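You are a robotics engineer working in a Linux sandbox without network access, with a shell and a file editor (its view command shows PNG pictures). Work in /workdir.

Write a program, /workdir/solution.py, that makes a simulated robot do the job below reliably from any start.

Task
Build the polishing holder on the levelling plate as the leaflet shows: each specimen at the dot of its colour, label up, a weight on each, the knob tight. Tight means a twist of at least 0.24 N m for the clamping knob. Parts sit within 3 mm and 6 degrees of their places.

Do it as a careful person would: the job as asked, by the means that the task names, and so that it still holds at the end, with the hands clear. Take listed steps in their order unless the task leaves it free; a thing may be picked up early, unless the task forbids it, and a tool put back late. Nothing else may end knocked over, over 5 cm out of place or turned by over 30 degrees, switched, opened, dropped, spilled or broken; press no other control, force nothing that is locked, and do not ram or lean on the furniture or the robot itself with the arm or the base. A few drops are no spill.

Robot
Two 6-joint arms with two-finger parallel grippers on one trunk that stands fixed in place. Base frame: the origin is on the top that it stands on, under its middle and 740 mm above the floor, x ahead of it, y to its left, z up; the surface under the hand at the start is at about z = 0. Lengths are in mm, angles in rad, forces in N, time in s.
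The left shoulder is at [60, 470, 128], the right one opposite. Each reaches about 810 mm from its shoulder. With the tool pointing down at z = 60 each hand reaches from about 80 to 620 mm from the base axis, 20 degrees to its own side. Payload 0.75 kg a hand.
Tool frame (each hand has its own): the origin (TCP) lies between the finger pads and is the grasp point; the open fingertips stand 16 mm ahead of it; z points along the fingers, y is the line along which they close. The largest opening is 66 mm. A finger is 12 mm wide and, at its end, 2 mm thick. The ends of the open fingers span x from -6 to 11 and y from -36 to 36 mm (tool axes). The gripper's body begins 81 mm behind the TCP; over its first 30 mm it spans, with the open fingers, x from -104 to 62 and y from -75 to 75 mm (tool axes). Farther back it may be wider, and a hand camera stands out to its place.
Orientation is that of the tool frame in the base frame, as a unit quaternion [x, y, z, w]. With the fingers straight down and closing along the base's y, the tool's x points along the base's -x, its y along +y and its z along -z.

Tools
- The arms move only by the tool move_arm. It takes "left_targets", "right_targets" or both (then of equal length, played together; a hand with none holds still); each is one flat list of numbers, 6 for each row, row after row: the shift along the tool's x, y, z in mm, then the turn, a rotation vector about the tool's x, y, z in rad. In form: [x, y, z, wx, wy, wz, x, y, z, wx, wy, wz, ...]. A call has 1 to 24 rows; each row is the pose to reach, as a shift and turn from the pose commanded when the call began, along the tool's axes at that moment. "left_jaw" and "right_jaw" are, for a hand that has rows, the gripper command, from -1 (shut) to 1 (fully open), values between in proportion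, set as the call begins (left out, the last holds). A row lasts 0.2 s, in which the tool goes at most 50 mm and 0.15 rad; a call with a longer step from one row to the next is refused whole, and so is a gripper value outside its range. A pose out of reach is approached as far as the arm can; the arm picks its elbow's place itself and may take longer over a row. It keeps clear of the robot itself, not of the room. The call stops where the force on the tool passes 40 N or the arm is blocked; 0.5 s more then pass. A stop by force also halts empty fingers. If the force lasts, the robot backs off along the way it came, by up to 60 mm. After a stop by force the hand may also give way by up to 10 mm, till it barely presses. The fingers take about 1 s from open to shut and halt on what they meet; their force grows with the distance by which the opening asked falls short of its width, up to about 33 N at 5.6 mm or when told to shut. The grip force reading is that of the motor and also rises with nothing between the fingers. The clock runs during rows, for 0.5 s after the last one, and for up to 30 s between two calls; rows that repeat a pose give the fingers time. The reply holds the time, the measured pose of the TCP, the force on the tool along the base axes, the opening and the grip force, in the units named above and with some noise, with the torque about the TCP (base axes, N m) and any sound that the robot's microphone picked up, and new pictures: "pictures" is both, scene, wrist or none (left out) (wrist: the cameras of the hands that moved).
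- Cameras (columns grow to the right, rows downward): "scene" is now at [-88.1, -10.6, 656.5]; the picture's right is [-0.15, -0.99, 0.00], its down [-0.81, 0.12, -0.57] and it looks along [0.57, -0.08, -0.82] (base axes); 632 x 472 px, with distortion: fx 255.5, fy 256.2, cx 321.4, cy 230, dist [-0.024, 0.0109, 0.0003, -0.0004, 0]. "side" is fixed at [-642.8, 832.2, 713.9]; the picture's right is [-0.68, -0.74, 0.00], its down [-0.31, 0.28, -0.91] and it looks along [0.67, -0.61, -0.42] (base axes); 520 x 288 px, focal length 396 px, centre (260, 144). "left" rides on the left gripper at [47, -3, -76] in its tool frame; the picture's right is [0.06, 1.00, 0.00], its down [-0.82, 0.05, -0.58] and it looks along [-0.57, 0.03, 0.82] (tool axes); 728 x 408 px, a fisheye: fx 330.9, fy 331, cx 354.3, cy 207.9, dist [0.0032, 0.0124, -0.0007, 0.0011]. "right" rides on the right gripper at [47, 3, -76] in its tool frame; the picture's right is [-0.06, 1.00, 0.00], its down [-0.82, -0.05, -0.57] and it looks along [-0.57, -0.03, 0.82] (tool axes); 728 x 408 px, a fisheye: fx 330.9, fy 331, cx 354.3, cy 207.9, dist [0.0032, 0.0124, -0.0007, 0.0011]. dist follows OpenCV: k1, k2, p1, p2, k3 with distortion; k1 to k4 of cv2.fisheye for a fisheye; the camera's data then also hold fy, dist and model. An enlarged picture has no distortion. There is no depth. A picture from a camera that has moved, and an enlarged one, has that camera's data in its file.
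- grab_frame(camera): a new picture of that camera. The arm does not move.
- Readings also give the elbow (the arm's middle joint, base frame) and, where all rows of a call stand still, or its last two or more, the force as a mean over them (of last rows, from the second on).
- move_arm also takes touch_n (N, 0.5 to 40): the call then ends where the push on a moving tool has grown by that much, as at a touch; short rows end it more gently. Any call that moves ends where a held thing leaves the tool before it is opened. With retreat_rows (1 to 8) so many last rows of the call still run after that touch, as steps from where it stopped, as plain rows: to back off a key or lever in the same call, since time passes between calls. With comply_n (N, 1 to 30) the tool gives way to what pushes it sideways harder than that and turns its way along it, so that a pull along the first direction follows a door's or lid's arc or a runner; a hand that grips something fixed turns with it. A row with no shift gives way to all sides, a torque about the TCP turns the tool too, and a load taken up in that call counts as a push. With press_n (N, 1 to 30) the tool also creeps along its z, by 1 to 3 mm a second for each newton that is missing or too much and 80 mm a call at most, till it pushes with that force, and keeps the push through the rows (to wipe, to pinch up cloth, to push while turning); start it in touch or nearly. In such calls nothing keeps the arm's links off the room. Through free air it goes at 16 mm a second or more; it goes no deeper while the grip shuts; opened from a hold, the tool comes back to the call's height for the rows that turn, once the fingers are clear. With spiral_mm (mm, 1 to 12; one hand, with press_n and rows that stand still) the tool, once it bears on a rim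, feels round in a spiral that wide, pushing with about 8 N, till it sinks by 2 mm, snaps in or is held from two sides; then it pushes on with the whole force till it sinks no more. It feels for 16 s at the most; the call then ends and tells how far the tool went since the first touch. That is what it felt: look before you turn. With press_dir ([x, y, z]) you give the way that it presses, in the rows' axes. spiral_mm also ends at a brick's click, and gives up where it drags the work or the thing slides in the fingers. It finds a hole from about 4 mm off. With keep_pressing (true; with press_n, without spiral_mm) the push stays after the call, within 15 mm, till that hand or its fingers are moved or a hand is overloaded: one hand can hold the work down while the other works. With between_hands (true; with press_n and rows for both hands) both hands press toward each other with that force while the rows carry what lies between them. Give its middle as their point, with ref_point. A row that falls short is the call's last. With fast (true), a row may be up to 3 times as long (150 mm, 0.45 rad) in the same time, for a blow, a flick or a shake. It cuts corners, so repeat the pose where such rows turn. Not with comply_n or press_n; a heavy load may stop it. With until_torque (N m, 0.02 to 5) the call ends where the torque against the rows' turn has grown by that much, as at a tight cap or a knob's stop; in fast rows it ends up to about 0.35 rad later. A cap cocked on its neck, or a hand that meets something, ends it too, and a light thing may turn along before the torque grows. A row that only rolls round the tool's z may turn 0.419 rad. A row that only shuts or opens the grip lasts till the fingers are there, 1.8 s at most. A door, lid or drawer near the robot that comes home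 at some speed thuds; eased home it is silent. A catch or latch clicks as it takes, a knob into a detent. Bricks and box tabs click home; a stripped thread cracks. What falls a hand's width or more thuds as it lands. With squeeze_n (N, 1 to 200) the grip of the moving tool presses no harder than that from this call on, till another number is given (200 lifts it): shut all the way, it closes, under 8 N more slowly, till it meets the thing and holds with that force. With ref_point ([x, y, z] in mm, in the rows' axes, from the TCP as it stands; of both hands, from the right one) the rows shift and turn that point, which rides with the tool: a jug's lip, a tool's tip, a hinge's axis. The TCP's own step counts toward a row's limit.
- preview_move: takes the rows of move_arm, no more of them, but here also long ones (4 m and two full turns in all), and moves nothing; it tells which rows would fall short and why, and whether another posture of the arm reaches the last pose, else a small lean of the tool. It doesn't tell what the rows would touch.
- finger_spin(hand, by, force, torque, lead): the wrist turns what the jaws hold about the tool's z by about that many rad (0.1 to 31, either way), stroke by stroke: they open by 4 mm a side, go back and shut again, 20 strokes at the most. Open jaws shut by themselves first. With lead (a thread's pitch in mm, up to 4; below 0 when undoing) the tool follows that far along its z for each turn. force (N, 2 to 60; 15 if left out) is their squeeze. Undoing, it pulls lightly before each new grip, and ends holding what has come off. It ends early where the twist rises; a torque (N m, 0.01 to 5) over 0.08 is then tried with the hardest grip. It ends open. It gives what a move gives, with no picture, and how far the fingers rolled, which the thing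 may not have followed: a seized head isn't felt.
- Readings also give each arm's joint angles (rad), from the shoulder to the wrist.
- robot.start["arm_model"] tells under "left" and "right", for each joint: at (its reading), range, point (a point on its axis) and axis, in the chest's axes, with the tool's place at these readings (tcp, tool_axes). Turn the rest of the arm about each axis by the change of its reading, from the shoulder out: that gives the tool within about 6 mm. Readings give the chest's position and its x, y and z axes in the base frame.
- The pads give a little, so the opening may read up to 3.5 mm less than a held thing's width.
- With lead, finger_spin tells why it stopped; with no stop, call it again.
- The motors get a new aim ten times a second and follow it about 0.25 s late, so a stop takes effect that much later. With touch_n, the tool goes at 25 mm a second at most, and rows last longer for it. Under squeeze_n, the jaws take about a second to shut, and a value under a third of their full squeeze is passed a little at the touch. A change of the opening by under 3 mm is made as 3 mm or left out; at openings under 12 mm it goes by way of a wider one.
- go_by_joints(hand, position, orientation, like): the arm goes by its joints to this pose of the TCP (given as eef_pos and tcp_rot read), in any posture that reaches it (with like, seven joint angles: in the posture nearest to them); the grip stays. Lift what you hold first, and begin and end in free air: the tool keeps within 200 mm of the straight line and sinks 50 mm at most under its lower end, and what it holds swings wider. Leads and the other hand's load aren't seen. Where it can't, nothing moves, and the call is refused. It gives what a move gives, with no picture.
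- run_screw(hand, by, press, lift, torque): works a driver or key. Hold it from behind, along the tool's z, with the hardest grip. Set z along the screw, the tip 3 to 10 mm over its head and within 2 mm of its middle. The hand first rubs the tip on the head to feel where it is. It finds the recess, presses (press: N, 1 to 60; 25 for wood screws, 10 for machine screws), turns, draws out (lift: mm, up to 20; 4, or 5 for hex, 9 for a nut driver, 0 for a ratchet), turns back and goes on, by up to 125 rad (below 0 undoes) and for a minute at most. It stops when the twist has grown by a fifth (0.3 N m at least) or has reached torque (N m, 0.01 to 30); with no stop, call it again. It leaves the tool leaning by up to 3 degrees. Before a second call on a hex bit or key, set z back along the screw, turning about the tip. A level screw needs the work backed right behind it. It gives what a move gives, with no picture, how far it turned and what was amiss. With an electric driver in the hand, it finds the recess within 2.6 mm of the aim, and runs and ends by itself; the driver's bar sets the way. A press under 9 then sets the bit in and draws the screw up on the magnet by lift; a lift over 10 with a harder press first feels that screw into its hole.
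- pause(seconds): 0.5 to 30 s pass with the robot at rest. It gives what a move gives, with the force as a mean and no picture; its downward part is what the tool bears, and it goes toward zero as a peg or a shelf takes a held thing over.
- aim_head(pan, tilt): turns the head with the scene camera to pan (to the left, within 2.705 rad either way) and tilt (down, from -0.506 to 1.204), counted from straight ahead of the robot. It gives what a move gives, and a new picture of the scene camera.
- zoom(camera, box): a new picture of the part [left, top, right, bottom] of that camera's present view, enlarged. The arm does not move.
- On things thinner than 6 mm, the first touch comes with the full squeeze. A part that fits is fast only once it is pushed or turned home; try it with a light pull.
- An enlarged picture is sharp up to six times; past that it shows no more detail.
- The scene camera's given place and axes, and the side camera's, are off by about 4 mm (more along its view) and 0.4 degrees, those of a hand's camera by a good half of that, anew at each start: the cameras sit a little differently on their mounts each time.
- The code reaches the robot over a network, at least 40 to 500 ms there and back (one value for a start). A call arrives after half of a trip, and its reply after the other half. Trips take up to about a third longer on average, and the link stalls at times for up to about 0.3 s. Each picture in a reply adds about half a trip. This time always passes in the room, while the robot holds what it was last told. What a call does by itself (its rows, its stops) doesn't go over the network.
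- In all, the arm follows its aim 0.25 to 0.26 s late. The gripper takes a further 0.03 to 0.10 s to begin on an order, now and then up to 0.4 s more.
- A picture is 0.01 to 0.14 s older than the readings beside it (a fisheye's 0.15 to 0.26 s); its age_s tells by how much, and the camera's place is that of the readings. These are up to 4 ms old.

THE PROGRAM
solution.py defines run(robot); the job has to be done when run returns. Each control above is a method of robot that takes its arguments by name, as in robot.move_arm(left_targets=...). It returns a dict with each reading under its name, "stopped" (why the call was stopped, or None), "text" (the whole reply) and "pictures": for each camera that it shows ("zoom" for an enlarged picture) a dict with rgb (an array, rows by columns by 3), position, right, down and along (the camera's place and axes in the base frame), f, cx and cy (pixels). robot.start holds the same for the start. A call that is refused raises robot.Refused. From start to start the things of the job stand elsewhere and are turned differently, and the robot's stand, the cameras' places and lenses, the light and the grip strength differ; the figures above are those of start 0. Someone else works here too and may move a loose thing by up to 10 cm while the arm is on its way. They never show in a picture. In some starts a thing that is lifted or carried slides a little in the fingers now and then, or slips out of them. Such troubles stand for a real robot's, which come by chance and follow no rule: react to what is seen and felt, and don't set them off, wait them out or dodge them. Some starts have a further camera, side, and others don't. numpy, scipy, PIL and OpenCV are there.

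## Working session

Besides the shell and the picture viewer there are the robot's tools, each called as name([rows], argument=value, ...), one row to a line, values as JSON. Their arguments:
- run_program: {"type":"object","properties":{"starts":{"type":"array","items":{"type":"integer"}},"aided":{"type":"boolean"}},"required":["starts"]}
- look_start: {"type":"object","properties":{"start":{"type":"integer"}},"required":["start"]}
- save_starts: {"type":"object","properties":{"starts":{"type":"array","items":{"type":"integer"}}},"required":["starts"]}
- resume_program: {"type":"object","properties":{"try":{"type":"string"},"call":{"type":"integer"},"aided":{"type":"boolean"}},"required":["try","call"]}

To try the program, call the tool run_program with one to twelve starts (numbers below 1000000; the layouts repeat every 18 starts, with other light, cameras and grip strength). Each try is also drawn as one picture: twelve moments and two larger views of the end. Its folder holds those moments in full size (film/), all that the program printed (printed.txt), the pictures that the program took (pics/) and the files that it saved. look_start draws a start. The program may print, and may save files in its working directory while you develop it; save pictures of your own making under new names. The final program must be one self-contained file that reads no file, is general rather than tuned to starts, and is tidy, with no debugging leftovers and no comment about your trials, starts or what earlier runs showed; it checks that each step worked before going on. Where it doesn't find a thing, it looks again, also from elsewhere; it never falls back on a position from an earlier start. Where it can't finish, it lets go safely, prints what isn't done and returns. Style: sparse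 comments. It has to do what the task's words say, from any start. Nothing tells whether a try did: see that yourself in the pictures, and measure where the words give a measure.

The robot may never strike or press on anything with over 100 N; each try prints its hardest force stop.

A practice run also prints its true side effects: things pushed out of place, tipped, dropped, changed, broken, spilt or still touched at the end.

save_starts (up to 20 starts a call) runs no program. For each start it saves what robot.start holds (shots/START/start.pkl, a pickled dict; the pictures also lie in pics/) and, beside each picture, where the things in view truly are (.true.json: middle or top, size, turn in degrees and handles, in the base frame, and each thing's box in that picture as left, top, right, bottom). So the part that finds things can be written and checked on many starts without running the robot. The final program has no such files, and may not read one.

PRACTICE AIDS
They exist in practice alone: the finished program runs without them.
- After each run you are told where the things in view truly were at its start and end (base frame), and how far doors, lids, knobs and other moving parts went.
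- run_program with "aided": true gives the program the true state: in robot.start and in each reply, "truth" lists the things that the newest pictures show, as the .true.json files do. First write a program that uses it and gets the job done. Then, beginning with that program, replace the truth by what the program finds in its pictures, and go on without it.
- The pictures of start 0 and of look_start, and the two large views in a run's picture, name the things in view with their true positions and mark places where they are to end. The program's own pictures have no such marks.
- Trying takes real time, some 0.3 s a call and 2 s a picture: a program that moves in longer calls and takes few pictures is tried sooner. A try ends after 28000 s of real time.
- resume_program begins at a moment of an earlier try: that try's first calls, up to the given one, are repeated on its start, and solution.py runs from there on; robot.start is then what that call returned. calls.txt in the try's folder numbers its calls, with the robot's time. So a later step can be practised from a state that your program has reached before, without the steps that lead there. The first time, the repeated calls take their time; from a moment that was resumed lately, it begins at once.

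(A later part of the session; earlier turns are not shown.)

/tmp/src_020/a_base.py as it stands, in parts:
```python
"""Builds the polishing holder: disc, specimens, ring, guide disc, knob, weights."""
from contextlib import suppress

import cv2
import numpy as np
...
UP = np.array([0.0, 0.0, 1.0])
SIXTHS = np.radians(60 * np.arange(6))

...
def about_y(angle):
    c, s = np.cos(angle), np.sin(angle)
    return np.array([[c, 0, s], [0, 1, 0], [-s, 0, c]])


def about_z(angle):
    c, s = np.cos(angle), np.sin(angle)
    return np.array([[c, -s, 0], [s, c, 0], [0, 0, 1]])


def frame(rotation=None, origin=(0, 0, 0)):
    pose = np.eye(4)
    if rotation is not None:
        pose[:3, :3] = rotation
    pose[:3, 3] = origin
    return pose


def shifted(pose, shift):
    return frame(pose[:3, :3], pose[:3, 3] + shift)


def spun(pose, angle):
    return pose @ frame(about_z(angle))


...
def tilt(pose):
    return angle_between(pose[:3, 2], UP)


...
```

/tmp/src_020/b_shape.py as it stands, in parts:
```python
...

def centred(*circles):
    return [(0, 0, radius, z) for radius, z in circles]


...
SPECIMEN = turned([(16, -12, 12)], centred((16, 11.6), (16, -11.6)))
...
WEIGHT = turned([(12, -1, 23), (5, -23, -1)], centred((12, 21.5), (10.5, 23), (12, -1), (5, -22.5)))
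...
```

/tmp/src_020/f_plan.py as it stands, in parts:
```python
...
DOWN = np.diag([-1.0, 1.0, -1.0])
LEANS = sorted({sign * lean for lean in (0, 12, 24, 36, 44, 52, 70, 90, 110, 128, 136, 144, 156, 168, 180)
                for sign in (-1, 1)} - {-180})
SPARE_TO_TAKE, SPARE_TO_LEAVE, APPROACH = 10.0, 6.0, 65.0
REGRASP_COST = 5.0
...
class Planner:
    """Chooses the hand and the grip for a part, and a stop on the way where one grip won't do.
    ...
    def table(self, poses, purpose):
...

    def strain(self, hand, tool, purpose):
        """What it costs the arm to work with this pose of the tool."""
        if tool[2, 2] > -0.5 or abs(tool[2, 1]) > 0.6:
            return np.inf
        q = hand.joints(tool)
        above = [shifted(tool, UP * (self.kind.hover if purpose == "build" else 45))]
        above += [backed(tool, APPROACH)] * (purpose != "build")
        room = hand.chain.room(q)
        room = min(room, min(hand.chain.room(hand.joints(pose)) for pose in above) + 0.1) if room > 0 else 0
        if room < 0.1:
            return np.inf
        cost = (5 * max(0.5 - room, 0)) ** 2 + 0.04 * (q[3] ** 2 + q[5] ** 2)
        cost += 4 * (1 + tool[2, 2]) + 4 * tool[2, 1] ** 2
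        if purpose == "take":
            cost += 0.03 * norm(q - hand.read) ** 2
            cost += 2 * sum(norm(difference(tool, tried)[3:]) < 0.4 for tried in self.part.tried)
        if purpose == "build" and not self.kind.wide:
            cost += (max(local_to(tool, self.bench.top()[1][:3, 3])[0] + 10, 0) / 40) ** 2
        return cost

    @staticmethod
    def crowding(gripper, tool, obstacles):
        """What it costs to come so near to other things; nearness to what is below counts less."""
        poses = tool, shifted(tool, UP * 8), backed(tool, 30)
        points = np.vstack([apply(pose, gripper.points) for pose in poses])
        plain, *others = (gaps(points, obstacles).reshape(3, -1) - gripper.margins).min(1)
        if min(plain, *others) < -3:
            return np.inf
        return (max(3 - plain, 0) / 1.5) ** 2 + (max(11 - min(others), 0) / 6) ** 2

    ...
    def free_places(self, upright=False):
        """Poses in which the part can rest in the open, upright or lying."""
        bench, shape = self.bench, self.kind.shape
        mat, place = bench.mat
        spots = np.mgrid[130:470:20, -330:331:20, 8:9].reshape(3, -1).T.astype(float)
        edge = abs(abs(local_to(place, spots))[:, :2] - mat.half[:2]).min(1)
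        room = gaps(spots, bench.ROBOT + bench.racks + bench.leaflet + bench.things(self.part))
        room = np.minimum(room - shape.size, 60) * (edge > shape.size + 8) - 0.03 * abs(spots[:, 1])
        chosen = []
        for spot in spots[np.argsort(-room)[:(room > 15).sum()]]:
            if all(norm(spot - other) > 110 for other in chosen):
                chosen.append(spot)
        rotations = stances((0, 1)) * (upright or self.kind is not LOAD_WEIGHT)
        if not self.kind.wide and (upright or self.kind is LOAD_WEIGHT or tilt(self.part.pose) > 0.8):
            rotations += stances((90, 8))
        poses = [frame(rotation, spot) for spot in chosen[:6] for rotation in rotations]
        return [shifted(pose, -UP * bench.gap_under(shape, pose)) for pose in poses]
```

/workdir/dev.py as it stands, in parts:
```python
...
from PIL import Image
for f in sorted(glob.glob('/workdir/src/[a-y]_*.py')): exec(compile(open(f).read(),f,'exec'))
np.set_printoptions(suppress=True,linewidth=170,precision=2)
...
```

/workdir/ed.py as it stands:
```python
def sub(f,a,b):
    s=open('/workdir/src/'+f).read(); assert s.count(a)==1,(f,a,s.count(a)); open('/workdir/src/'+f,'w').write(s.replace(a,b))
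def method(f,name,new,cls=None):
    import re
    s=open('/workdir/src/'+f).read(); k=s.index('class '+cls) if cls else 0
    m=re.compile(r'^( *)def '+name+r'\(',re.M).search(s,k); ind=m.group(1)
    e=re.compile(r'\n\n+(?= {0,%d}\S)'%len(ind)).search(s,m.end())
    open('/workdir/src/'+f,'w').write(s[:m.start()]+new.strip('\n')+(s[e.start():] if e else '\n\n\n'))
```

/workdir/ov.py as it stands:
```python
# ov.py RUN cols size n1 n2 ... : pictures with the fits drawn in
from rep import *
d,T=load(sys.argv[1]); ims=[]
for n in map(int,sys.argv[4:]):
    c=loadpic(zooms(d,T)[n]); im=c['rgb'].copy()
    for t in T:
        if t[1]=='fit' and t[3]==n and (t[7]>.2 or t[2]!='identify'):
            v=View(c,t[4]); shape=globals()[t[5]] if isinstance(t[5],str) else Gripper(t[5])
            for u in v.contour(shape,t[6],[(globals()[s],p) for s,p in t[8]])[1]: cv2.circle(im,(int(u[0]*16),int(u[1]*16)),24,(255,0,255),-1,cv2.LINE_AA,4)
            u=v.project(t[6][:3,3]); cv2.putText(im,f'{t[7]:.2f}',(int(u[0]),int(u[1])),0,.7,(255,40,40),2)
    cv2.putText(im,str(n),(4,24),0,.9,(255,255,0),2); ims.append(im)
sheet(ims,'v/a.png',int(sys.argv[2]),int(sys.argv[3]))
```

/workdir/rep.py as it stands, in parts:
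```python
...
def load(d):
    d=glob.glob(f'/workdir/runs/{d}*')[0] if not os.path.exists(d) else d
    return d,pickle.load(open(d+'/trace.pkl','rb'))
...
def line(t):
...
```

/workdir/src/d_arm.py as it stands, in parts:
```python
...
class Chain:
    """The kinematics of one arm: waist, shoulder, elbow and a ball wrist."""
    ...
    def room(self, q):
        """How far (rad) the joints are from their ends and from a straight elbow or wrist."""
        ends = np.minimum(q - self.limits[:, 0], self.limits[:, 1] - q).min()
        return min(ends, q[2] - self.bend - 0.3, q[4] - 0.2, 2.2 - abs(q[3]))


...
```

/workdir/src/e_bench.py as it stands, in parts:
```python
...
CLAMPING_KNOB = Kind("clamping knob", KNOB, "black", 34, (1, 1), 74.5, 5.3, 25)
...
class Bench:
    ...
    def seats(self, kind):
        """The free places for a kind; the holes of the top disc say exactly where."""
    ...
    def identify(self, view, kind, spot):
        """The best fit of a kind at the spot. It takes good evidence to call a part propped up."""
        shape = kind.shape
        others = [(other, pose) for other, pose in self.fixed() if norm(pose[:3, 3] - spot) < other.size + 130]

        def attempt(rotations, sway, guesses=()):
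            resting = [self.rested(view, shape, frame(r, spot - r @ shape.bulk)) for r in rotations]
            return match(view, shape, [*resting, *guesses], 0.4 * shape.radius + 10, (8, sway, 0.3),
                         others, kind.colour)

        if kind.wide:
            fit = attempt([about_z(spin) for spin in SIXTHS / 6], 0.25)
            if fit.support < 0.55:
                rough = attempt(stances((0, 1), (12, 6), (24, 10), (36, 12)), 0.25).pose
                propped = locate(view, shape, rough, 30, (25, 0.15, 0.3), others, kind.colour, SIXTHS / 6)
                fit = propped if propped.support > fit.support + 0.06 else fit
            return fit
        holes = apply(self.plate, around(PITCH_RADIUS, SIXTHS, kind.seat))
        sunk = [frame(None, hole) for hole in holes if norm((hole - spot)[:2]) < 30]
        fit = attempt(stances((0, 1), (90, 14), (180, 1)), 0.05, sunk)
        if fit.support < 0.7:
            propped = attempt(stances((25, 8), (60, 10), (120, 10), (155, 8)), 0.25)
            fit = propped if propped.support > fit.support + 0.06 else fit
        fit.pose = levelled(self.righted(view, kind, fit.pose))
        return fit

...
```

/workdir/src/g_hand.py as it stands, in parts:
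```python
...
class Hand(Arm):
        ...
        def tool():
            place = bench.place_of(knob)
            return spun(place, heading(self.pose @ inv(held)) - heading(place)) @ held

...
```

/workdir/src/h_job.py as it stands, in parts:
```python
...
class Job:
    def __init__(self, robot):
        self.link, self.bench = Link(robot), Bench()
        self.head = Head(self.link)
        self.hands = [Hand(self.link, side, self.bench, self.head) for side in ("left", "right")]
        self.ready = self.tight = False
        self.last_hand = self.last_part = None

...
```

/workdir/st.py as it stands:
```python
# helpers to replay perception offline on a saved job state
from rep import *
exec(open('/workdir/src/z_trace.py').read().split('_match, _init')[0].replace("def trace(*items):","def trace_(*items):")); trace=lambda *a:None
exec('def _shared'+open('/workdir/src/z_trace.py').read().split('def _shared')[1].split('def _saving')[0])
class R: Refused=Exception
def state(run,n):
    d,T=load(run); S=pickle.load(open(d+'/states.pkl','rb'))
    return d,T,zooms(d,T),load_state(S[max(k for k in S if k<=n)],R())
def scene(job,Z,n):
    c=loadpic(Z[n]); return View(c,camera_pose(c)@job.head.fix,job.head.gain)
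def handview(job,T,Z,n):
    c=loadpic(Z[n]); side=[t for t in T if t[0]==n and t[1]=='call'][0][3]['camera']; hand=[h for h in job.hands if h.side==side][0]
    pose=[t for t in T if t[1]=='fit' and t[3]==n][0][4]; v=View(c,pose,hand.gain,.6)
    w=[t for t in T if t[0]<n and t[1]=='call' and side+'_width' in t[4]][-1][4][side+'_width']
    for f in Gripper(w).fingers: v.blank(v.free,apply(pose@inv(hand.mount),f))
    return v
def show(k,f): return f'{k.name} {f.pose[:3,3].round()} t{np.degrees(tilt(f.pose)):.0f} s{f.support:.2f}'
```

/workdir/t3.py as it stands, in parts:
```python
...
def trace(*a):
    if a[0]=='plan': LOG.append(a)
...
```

View /workdir/v/a.png

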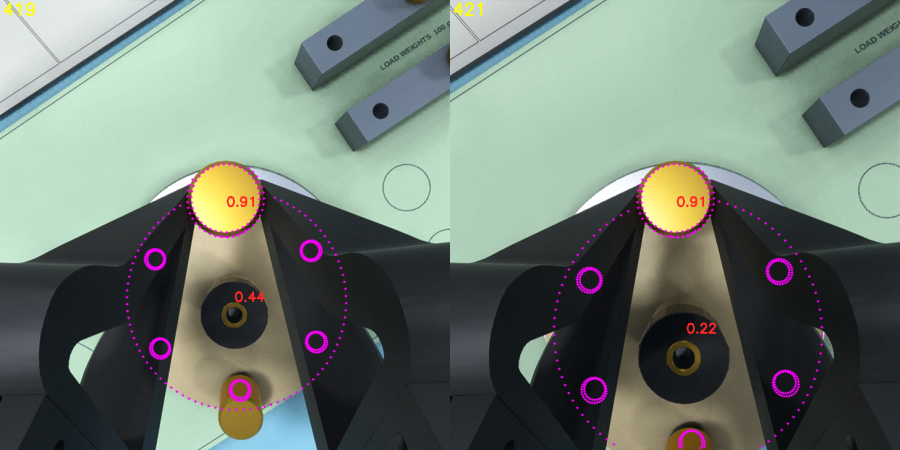

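```bash
cd /workdir && export OMP_NUM_THREADS=1; python3 rep.py 022_start48 460 478 @identify plan | grep WEIGHT | awk '{print $1}' | uniq | tr '\n' ' '; cat > k4.py <<'E'
from st import *
d,T,Z,job=state('022_start46',232); b=job.bench
S=pickle.load(open(d+'/states.pkl','rb')); print([k for k in S if 190<k<245]); print([line(t) for t in T if 226<=t[0]<=232 and t[1] not in('fit','follow')])
print([t[3] for t in T if t[1]=='trouble'][0][-500:])
part=b.knob; print(part.pose, part.tried)
P=Planner(job.hands,b,part); f=lambda t:[(w[0].side[0],w[1],round(float(c[0]),1)) for w,c in t.items()]
print(' goal',f(P.goal)); print(' take',f(P.table([part.pose],'take'))); print(' free',[p[:2,3].tolist() for p in P.free_places()])
for p in P.free_places(): print(p[:2,3],f(P.table([p],'stop')))
E
python3 k4.py
```

```text
464 466 475 476 [201, 232, 241]
["call move_arm {'left_targets': 8} ", 'lower 14 [-0.5  0.9 14.5]', "call move_arm {'left_targets': 8} ", 'lower 10 [-0.1  0.  11. ]', "call move_arm {'left_targets': 6} ", 'lower -2 [ 0.3 -0.2 -1.2]', "call move_arm {'left_targets': 1, 'left_jaw': 0.1515151515151516} ", "call move_arm {'left_targets': 8} ", 'travel left room 5 h0', "call move_arm {'left_targets': 22} ", "call zoom {'camera': 'scene', 'box': [322, 172, 406, 249]} ", 'CHECK guide disc [ 0.4 -0.5 -0.6  0.4 -0.8  0.2] s0.57', "state ['step']", "TROUBLE Failed('no way to take the clamping knob')", "state ['recover']"]
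ution.py", line 1812, in run
    if self.step():
       ~~~~~~~~~^^
  File "solution.py", line 1872, in method
    return plain(self)
  File "solution.py", line 1788, in step
    self.move(part)
    ~~~~~~~~~^^^^^^
  File "solution.py", line 1653, in move
    way, goal, final = planner.choose(taking)
                       ~~~~~~~~~~~~~~^^^^^^^^
  File "solution.py", line 1170, in choose
    raise Failed(f"no way to take the {self.kind.name}")
<run_path>.Failed: no way to take the clamping knob

[[  0.97  -0.25   0.   254.14]
 [  0.25   0.97   0.   263.84]
 [ -0.     0.     1.    17.05]
 [  0.     0.     0.     1.  ]] []
 goal [('r', 0, 0.1)]
 take [('l', -52, 6.3), ('l', -44, 5.4), ('l', -36, 4.1), ('l', -24, 2.0), ('l', -12, 0.3), ('l', 0, 0.1), ('l', 12, 0.1), ('l', 24, 0.4), ('l', 36, 0.8), ('l', 44, 1.2), ('r', -52, 10.1)]
 free [[410.0, -10.0], [290.0, 70.0], [410.0, 110.0], [190.0, 130.0], [290.0, 190.0], [430.0, 230.0]]
[410. -10.] [('l', -52, 6.0), ('l', -44, 5.1), ('l', -36, 3.9), ('l', -24, 1.8), ('l', -12, 0.8), ('l', 12, 1.1), ('l', 24, 0.6), ('l', 36, 0.9), ('l', 44, 1.3), ('r', -52, 6.0), ('r', -44, 5.2), ('r', -36, 3.9), ('r', -24, 1.8), ('r', -12, 0.2), ('r', 12, 0.4), ('r', 24, 0.5), ('r', 36, 0.9), ('r', 44, 1.2)]
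[290.  70.] [('l', -52, 6.0), ('l', -44, 5.2), ('l', -36, 4.0), ('l', -24, 1.8), ('l', -12, 0.2), ('l', 0, 0.0), ('l', 12, 0.1), ('l', 24, 0.4), ('l', 36, 0.8), ('l', 44, 1.2), ('r', -52, 6.0), ('r', -44, 5.2), ('r', -36, 3.9), ('r', -24, 1.8), ('r', -12, 0.3), ('r', 12, 0.5), ('r', 24, 0.5), ('r', 36, 0.9), ('r', 44, 1.2)]
[410. 110.] [('l', -52, 6.0), ('l', -44, 5.2), ('l', -36, 4.0), ('l', -24, 1.8), ('l', -12, 0.2), ('l', 0, 0.0), ('l', 12, 0.1), ('l', 24, 0.4), ('l', 36, 0.8), ('l', 44, 1.2), ('r', -52, 6.4), ('r', -44, 5.6), ('r', -36, 4.4), ('r', 36, 1.8), ('r', 44, 2.0)]
[190. 130.] [('l', -52, 6.0), ('l', -44, 5.3), ('l', -36, 4.0), ('l', -24, 1.9), ('l', -12, 0.2), ('l', 0, 0.0), ('l', 12, 0.1), ('l', 24, 0.3), ('l', 36, 0.8), ('l', 44, 1.2), ('r', -52, 6.0), ('r', -44, 5.2), ('r', -36, 3.9), ('r', -24, 1.8), ('r', -12, 0.9), ('r', 12, 1.6), ('r', 24, 0.6), ('r', 36, 1.5), ('r', 44, 1.8)]
[290. 190.] [('l', -52, 6.0), ('l', -44, 5.3), ('l', -36, 4.0), ('l', -24, 1.9), ('l', -12, 0.2), ('l', 0, 0.0), ('l', 12, 0.1), ('l', 24, 0.3), ('l', 36, 0.8), ('l', 44, 1.2), ('r', -52, 6.8), ('r', -44, 5.7), ('r', -36, 5.3), ('r', 36, 2.7), ('r', 44, 2.1)]
[430. 230.] [('l', -52, 6.0), ('l', -44, 5.2), ('l', -36, 4.0), ('l', -24, 1.8), ('l', -12, 0.2), ('l', 0, 0.0), ('l', 12, 0.1), ('l', 24, 0.4), ('l', 36, 0.8), ('l', 44, 1.2)]
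```

```bash
cd /workdir && export OMP_NUM_THREADS=1; python3 ov.py 022_start48 3 450 466 475 476
```

```text
(no output)
```

View /workdir/v/a.png

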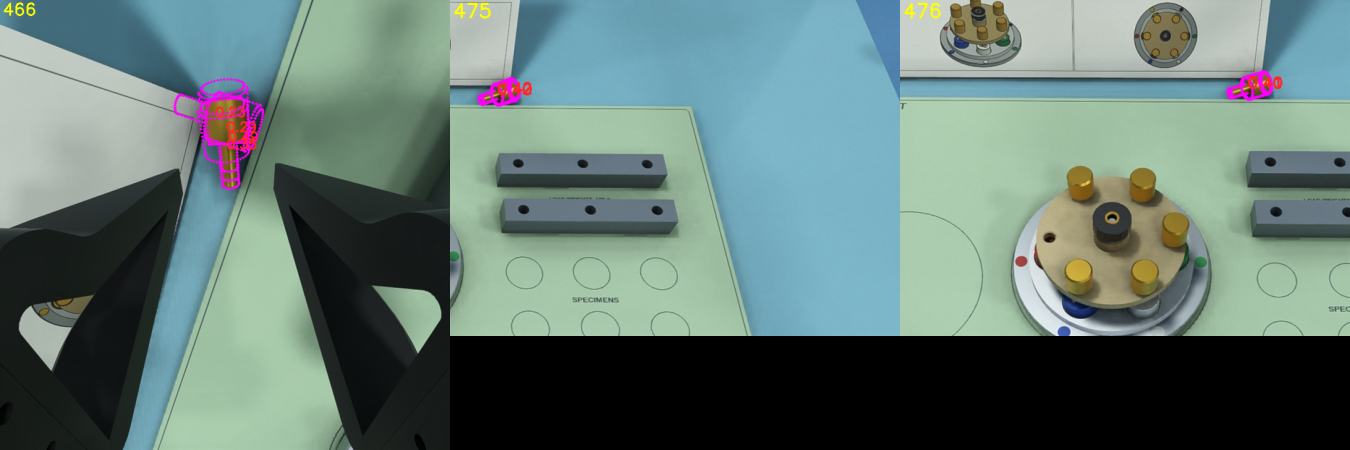

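```bash
cd /workdir && export OMP_NUM_THREADS=1; python3 - <<'E'
import pickle
T=pickle.load(open('/workdir/runs/022_start48/trace.pkl','rb'))
print([t[4]['text'] for t in T if t[1]=='call' and t[0]==691][0][600:])
E
python3 rep.py 022_start48 598 622 @identify | awk '$NF>"s0.27"' | cut -c1-100; cat t3.py
```

```text
ght hand out of reach, approached as far as the arm can: row 12 (row 12: the arm would meet the robot's body; short by 17.0 mm and 0.035 rad)
right joints allow a turn about the tool's z of: [0.0, -0.698]
chest position: [0.1, 0.0, 128.0]
chest axes: [[1.0, 0.0, 0.0], [0.0, 1.0, 0.0], [0.0, 0.0, 1.0]]
head pan, tilt: [0.002, 1.1]
602 fit identify #602 WEIGHT [ 505.1 -156.8   13.4] t90.3 s0.50
602 fit identify #602 WEIGHT [ 494.7 -154.8   23.5] t120.4 s0.46
604 fit identify #604 WEIGHT [ 505.6 -160.1   12.7] t90.5 s0.58
604 fit identify #604 WEIGHT [ 497.9 -148.3   17.5] t119.3 s0.37
618 fit identify #618 WEIGHT [675.9 487.1  13.1] t89.8 s0.43
618 fit identify #618 WEIGHT [653.  484.6  23. ] t110.6 s0.37
620 fit identify #620 WEIGHT [691.9 556.3  21. ] t110.6 s0.37
620 fit identify #620 WEIGHT [704.6 472.6  26.2] t116.0 s0.34
622 fit identify #622 WEIGHT [691.1 556.8  14.6] t123.1 s0.33
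622 fit identify #622 WEIGHT [691.7 538.4  13.5] t123.1 s0.34
622 fit identify #622 WEIGHT [681.  494.4  27.7] t145.8 s0.35
622 fit identify #622 WEIGHT [686.9 591.4  21.2] t123.1 s0.43
622 fit identify #622 WEIGHT [684.5 523.   24.5] t123.1 s0.44
622 fit identify #622 WEIGHT [683.3 590.3  26.7] t123.1 s0.43
# offline planner check with true poses
from dev import *
import time
def trace(*a):
    if a[0]=='plan': LOG.append(a)
import dev; dev.trace=trace
LOG=[]
class R: pass
def one(n):
    r=R(); r.start=pickle.load(open(f'shots/{n}/start.pkl','rb')); link=Link(r); hands=[Arm(link,s) for s in('left','right')]
    b=Bench(); T=truth(n); py={0:-110,1:-110,10:-110,3:-60,7:40,8:40}.get(n,-10)
    b.plate=frame(about_z(np.pi/6),(270,py,20)); b.mat=Block(320,760,16),frame(None,(320,py,0))
    b.racks=[(RACK,frame(None,(x,py-230,19))) for x in(320,380)]
    b.leaflet=[(Block(30,456,700),frame(about_y(.47),(512,py-20,0))@frame(None,(15,0,0)))]
    b.dots=dict(zip(DOT_COLOURS,np.radians([-120,-60,0,60,120,180])))
    rng=np.random.default_rng(n); out=[]; t0=time.time()
    for p in b.parts:
        t=[t for t in T if t['name']==p.kind.name]
        if not t: out.append('absent '+p.kind.name); p.pose=frame(None,(650,-500,12)); p.skip=1; continue
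        t=t[0]; T.remove(t); az=rng.uniform(0,6.28) if t['tilt']>45 else np.arctan2((t['centre'][1]-py)*(abs(t['centre'][1]-py)>355),(t['centre'][0]-320)*(abs(t['centre'][0]-320)>135))
        p.pose=frame(about_z(az)@about_y(np.radians(t['tilt'])),t['centre'])
    for p in b.parts:
        line=''
        for hop in range(3):
            if hasattr(p,'skip'): p.seat=inv(b.plate)@b.seats(p.kind)[0]; break
            try:
                pl=Planner(hands,b,p); way,pose,done=pl.choose(pl.table([p.pose],'take'))
            except Failed as e:
                line+=f' FAIL at {p.pose[:3,3].round()} tilt {np.degrees(tilt(p.pose)):.0f} goal {len(pl.goal)}'; p.seat=inv(b.plate)@b.seats(p.kind)[0]; break
            l=LOG[-1]; line+=f' {l[2][0]}{l[3]}:{l[5]:.1f}+{l[4]-l[5]:.1f}'
            if l[5]>3: line+=f'@{p.pose[:2,3].round()}t{np.degrees(tilt(p.pose)):.0f}'
            if done: p.seat=inv(b.plate)@pose; break
            p.pose=levelled(pose)
        out.append(p.kind.name.split()[0][:3]+line)
    return f'{n} {time.time()-t0:.0f}s '+' | '.join(out)
if __name__=='__main__':
    from multiprocessing import Pool
    with Pool(2) as P: print('\n'.join(P.map(one,[int(a) for a in sys.argv[1:]] or range(18),1)))
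```

```bash
cd /workdir && python3 - <<'E'
from ed import *
import re,glob
sub('a_base.py','SIXTHS = np.radians(60 * np.arange(6))','SIXTHS = np.radians(np.arange(0, 360, 60))\nONE_SIXTH = np.radians(np.arange(0, 60, 5))')
for f in glob.glob('src/[a-y]_*.py'):
    s=open(f).read(); s=s.replace('SIXTHS / 6','ONE_SIXTH').replace('SPARE_TO_TAKE','LOOSE').replace('SPARE_TO_LEAVE','SNUG').replace('self.tight','self.bench.tight'); open(f,'w').write(s)
s=open('src/f_plan.py').read()
a=s.index('LOOSE, SNUG'); b=s.index('    def strain(')
s=s[:a]+'''LOOSE, SNUG, APPROACH = 10.0, 6.0, 65.0
REGRASP_COST = 5.0


class Grip:
    """The tool's pose on a part, the part's width between the fingers, and a cost for awkwardness."""

    def __init__(self, pose, width, cost):
        self.pose, self.width, self.cost = pose, width, cost


def side_grip(kind, lean=0, spin=0.0, shy=0.0):
    """Across the part's axis, leaning from it by so many degrees, and shy of the full depth."""
    pad = np.array([0.0 if kind is CLAMPING_KNOB else 3.0, 0.0, 10.0 + shy])
    pinch = frame(about_z(spin) @ about_y(np.radians(lean)), UP * kind.pinch[abs(lean) > 90])
    return Grip(pinch @ frame(DOWN, -DOWN @ pad), kind.width, shy)


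def end_grip(kind, side):
    rotation = np.array([[0.0, 0, 1], [side, 0, 0], [0, side, 0]])
    return Grip(frame(rotation, -rotation @ (3, 0, 11)), np.ptp(kind.shape.solids[:, 3:]), 2.0)


def usual_grips(kind):
    if kind.wide:
        return [side_grip(kind, lean, spin) for lean in LEANS if abs(lean) <= 36 for spin in SIXTHS[:3] / 3]
    return [side_grip(kind, lean) for lean in LEANS]


def awkward_grips(kind):
    """For a small part that lies close to something."""
    ends = [end_grip(kind, side) for side in (-1, 1) if kind.shape in (SPECIMEN, WEIGHT)]
    return ends + [side_grip(kind, lean, shy=2.5) for lean in LEANS if not kind.wide]


def backed(tool, distance):
    return shifted(tool, -distance * tool[:3, 2])


class Planner:
    """Chooses the hand and the grip for a part, and a stop on the way where one grip won't do.

    A way is a hand with a grip. A table gives, for each way that works at a pose of the part,
    its cost and the pose of the part, turned about its axis as suits that way best.
    """

    def __init__(self, bench, part, hands, grips):
        self.bench, self.part, self.kind = bench, part, part.kind
        self.ways = [(hand, grip) for hand in hands for grip in grips]
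        self.goal = self.stops = None

    def table(self, poses, purpose):
        obstacles = self.bench.obstacles(self.part)
        poses = [spun(pose, spin) for pose in poses for spin in self.kind.spins]
        table = {}
        for way in self.ways:
            hand, grip = way
            options = [(grip.cost + self.strain(hand, pose @ grip.pose, purpose), pose) for pose in poses]
            for cost, pose in sorted(options, key=lambda option: option[0]):
                least = table.get(way, (np.inf,))[0]
                if cost >= least:
                    break
                cost += self.crowding(grip.width + SNUG, pose @ grip.pose, obstacles)
                if cost < least:
                    table[way] = cost, pose
        return table

'''+s[b:]
open('src/f_plan.py','w').write(s)
sub('f_plan.py','''    def crowding(gripper, tool, obstacles):
        """What it costs to come so near to other things; nearness to what is below counts less."""
        poses =''','''    def crowding(opening, tool, obstacles):
        """What it costs to come so near to other things; nearness to what is below counts less."""
        gripper = gripper_at(opening)
        poses =''')
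sub('b_shape.py','''def centred(''','''gripper_at = lru_cache(maxsize=32)(Gripper)


def centred(''')
sub('a_base.py','from contextlib import suppress\n','from contextlib import suppress\nfrom functools import lru_cache\n')
method('f_plan.py','choose','''
    def choose(self):
        """The best move: its cost, its way, the part's poses before and after, and whether it seats it."""
        self.goal = self.goal or self.table(self.bench.seats(self.kind), "build")
        taking = self.table([self.part.pose], "take")
        routes = {way: (cost, pose, True) for way, (cost, pose) in self.goal.items()}

        def cheapest(table):
            return min(((table[way][0] + routes[way][0], way) for way in table if way in routes),
                       key=lambda pair: pair[0], default=(np.inf, None))

        if taking and cheapest(taking)[0] > REGRASP_COST + 1:
            self.stops = self.stops or [self.table([pose], "stop") for pose in self.free_places()]
            for stop in self.stops * 2:
                rest = cheapest(stop)[0] + REGRASP_COST
                for way, (cost, pose) in stop.items():
                    if cost + rest < routes.get(way, (np.inf,))[0]:
                        routes[way] = cost + rest, pose, False
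        cost, way = cheapest(taking)
        trace("plan", self.kind.name, way and way[0].side, way and (int(round(180 - np.degrees(tilt(way[1].pose)))), way[1].cost), cost, way and taking[way][0], way and routes[way])
        return (cost, way, taking[way][1], *routes[way][1:]) if way else (cost, *[None] * 4)
''')
sub('f_plan.py','''        spots = np.mgrid[130:470:20, -330:331:20, 8:9]''','''        spots = np.mgrid[110:470:20, -330:331:20, 8:9]''')
sub('f_plan.py','''        room = np.minimum(room - shape.size, 60) * (edge > shape.size + 8) - 0.03 * abs(spots[:, 1])
        chosen = []
        for spot in spots[np.argsort(-room)[:(room > 15).sum()]]:
            if all(norm(spot - other) > 110 for other in chosen):
                chosen.append(spot)
''','''        room = (room - shape.size) * (edge > shape.size + 8)
        stretch = np.max([norm(spots - hand.chain.shoulder, axis=1) for hand in set(way[0] for way in self.ways)], 0)
        merit = np.minimum(room, 50) - 0.25 * np.maximum(stretch - 540, 0)
        chosen = []
        for k in np.argsort(-merit):
            if room[k] > 15 and all(norm(spots[k] - other) > 85 for other in chosen):
                chosen.append(spots[k])
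''')
sub('d_arm.py','''        """How far (rad) the joints are from their ends and from a straight elbow or wrist."""
        ends = np.minimum(q - self.limits[:, 0], self.limits[:, 1] - q).min()
        return min(ends,''','''        """How far (rad) the joints are from their ends, and from a straight or folded arm."""
        ends = np.minimum(q - self.limits[:, 0], self.limits[:, 1] - q).min()
        return min(ends,''')
E
python3 - <<'E'
import pickle,sys
sys.path.insert(0,'/workdir')
from dev import *
s=pickle.load(open('/workdir/shots/0/start.pkl','rb')); c=Chain(s['arm_model']['right'],s['chest position']); print(c.limits,c.bend)
T=pickle.load(open('/workdir/runs/022_start48/trace.pkl','rb'))
print([t[4]['right_joint angles'] for t in T if t[1]=='call' and t[0]==691])
E
```

```text
[[-3.05  3.05]
 [-1.82  1.22]
 [ 0.03  3.11]
 [-3.05  3.05]
 [-1.83  2.2 ]
 [-3.05  3.05]] 0.1958935122200436
[[1.525, -1.182, 0.0, 2.487, -0.038, 1.862, 0.478]]
```

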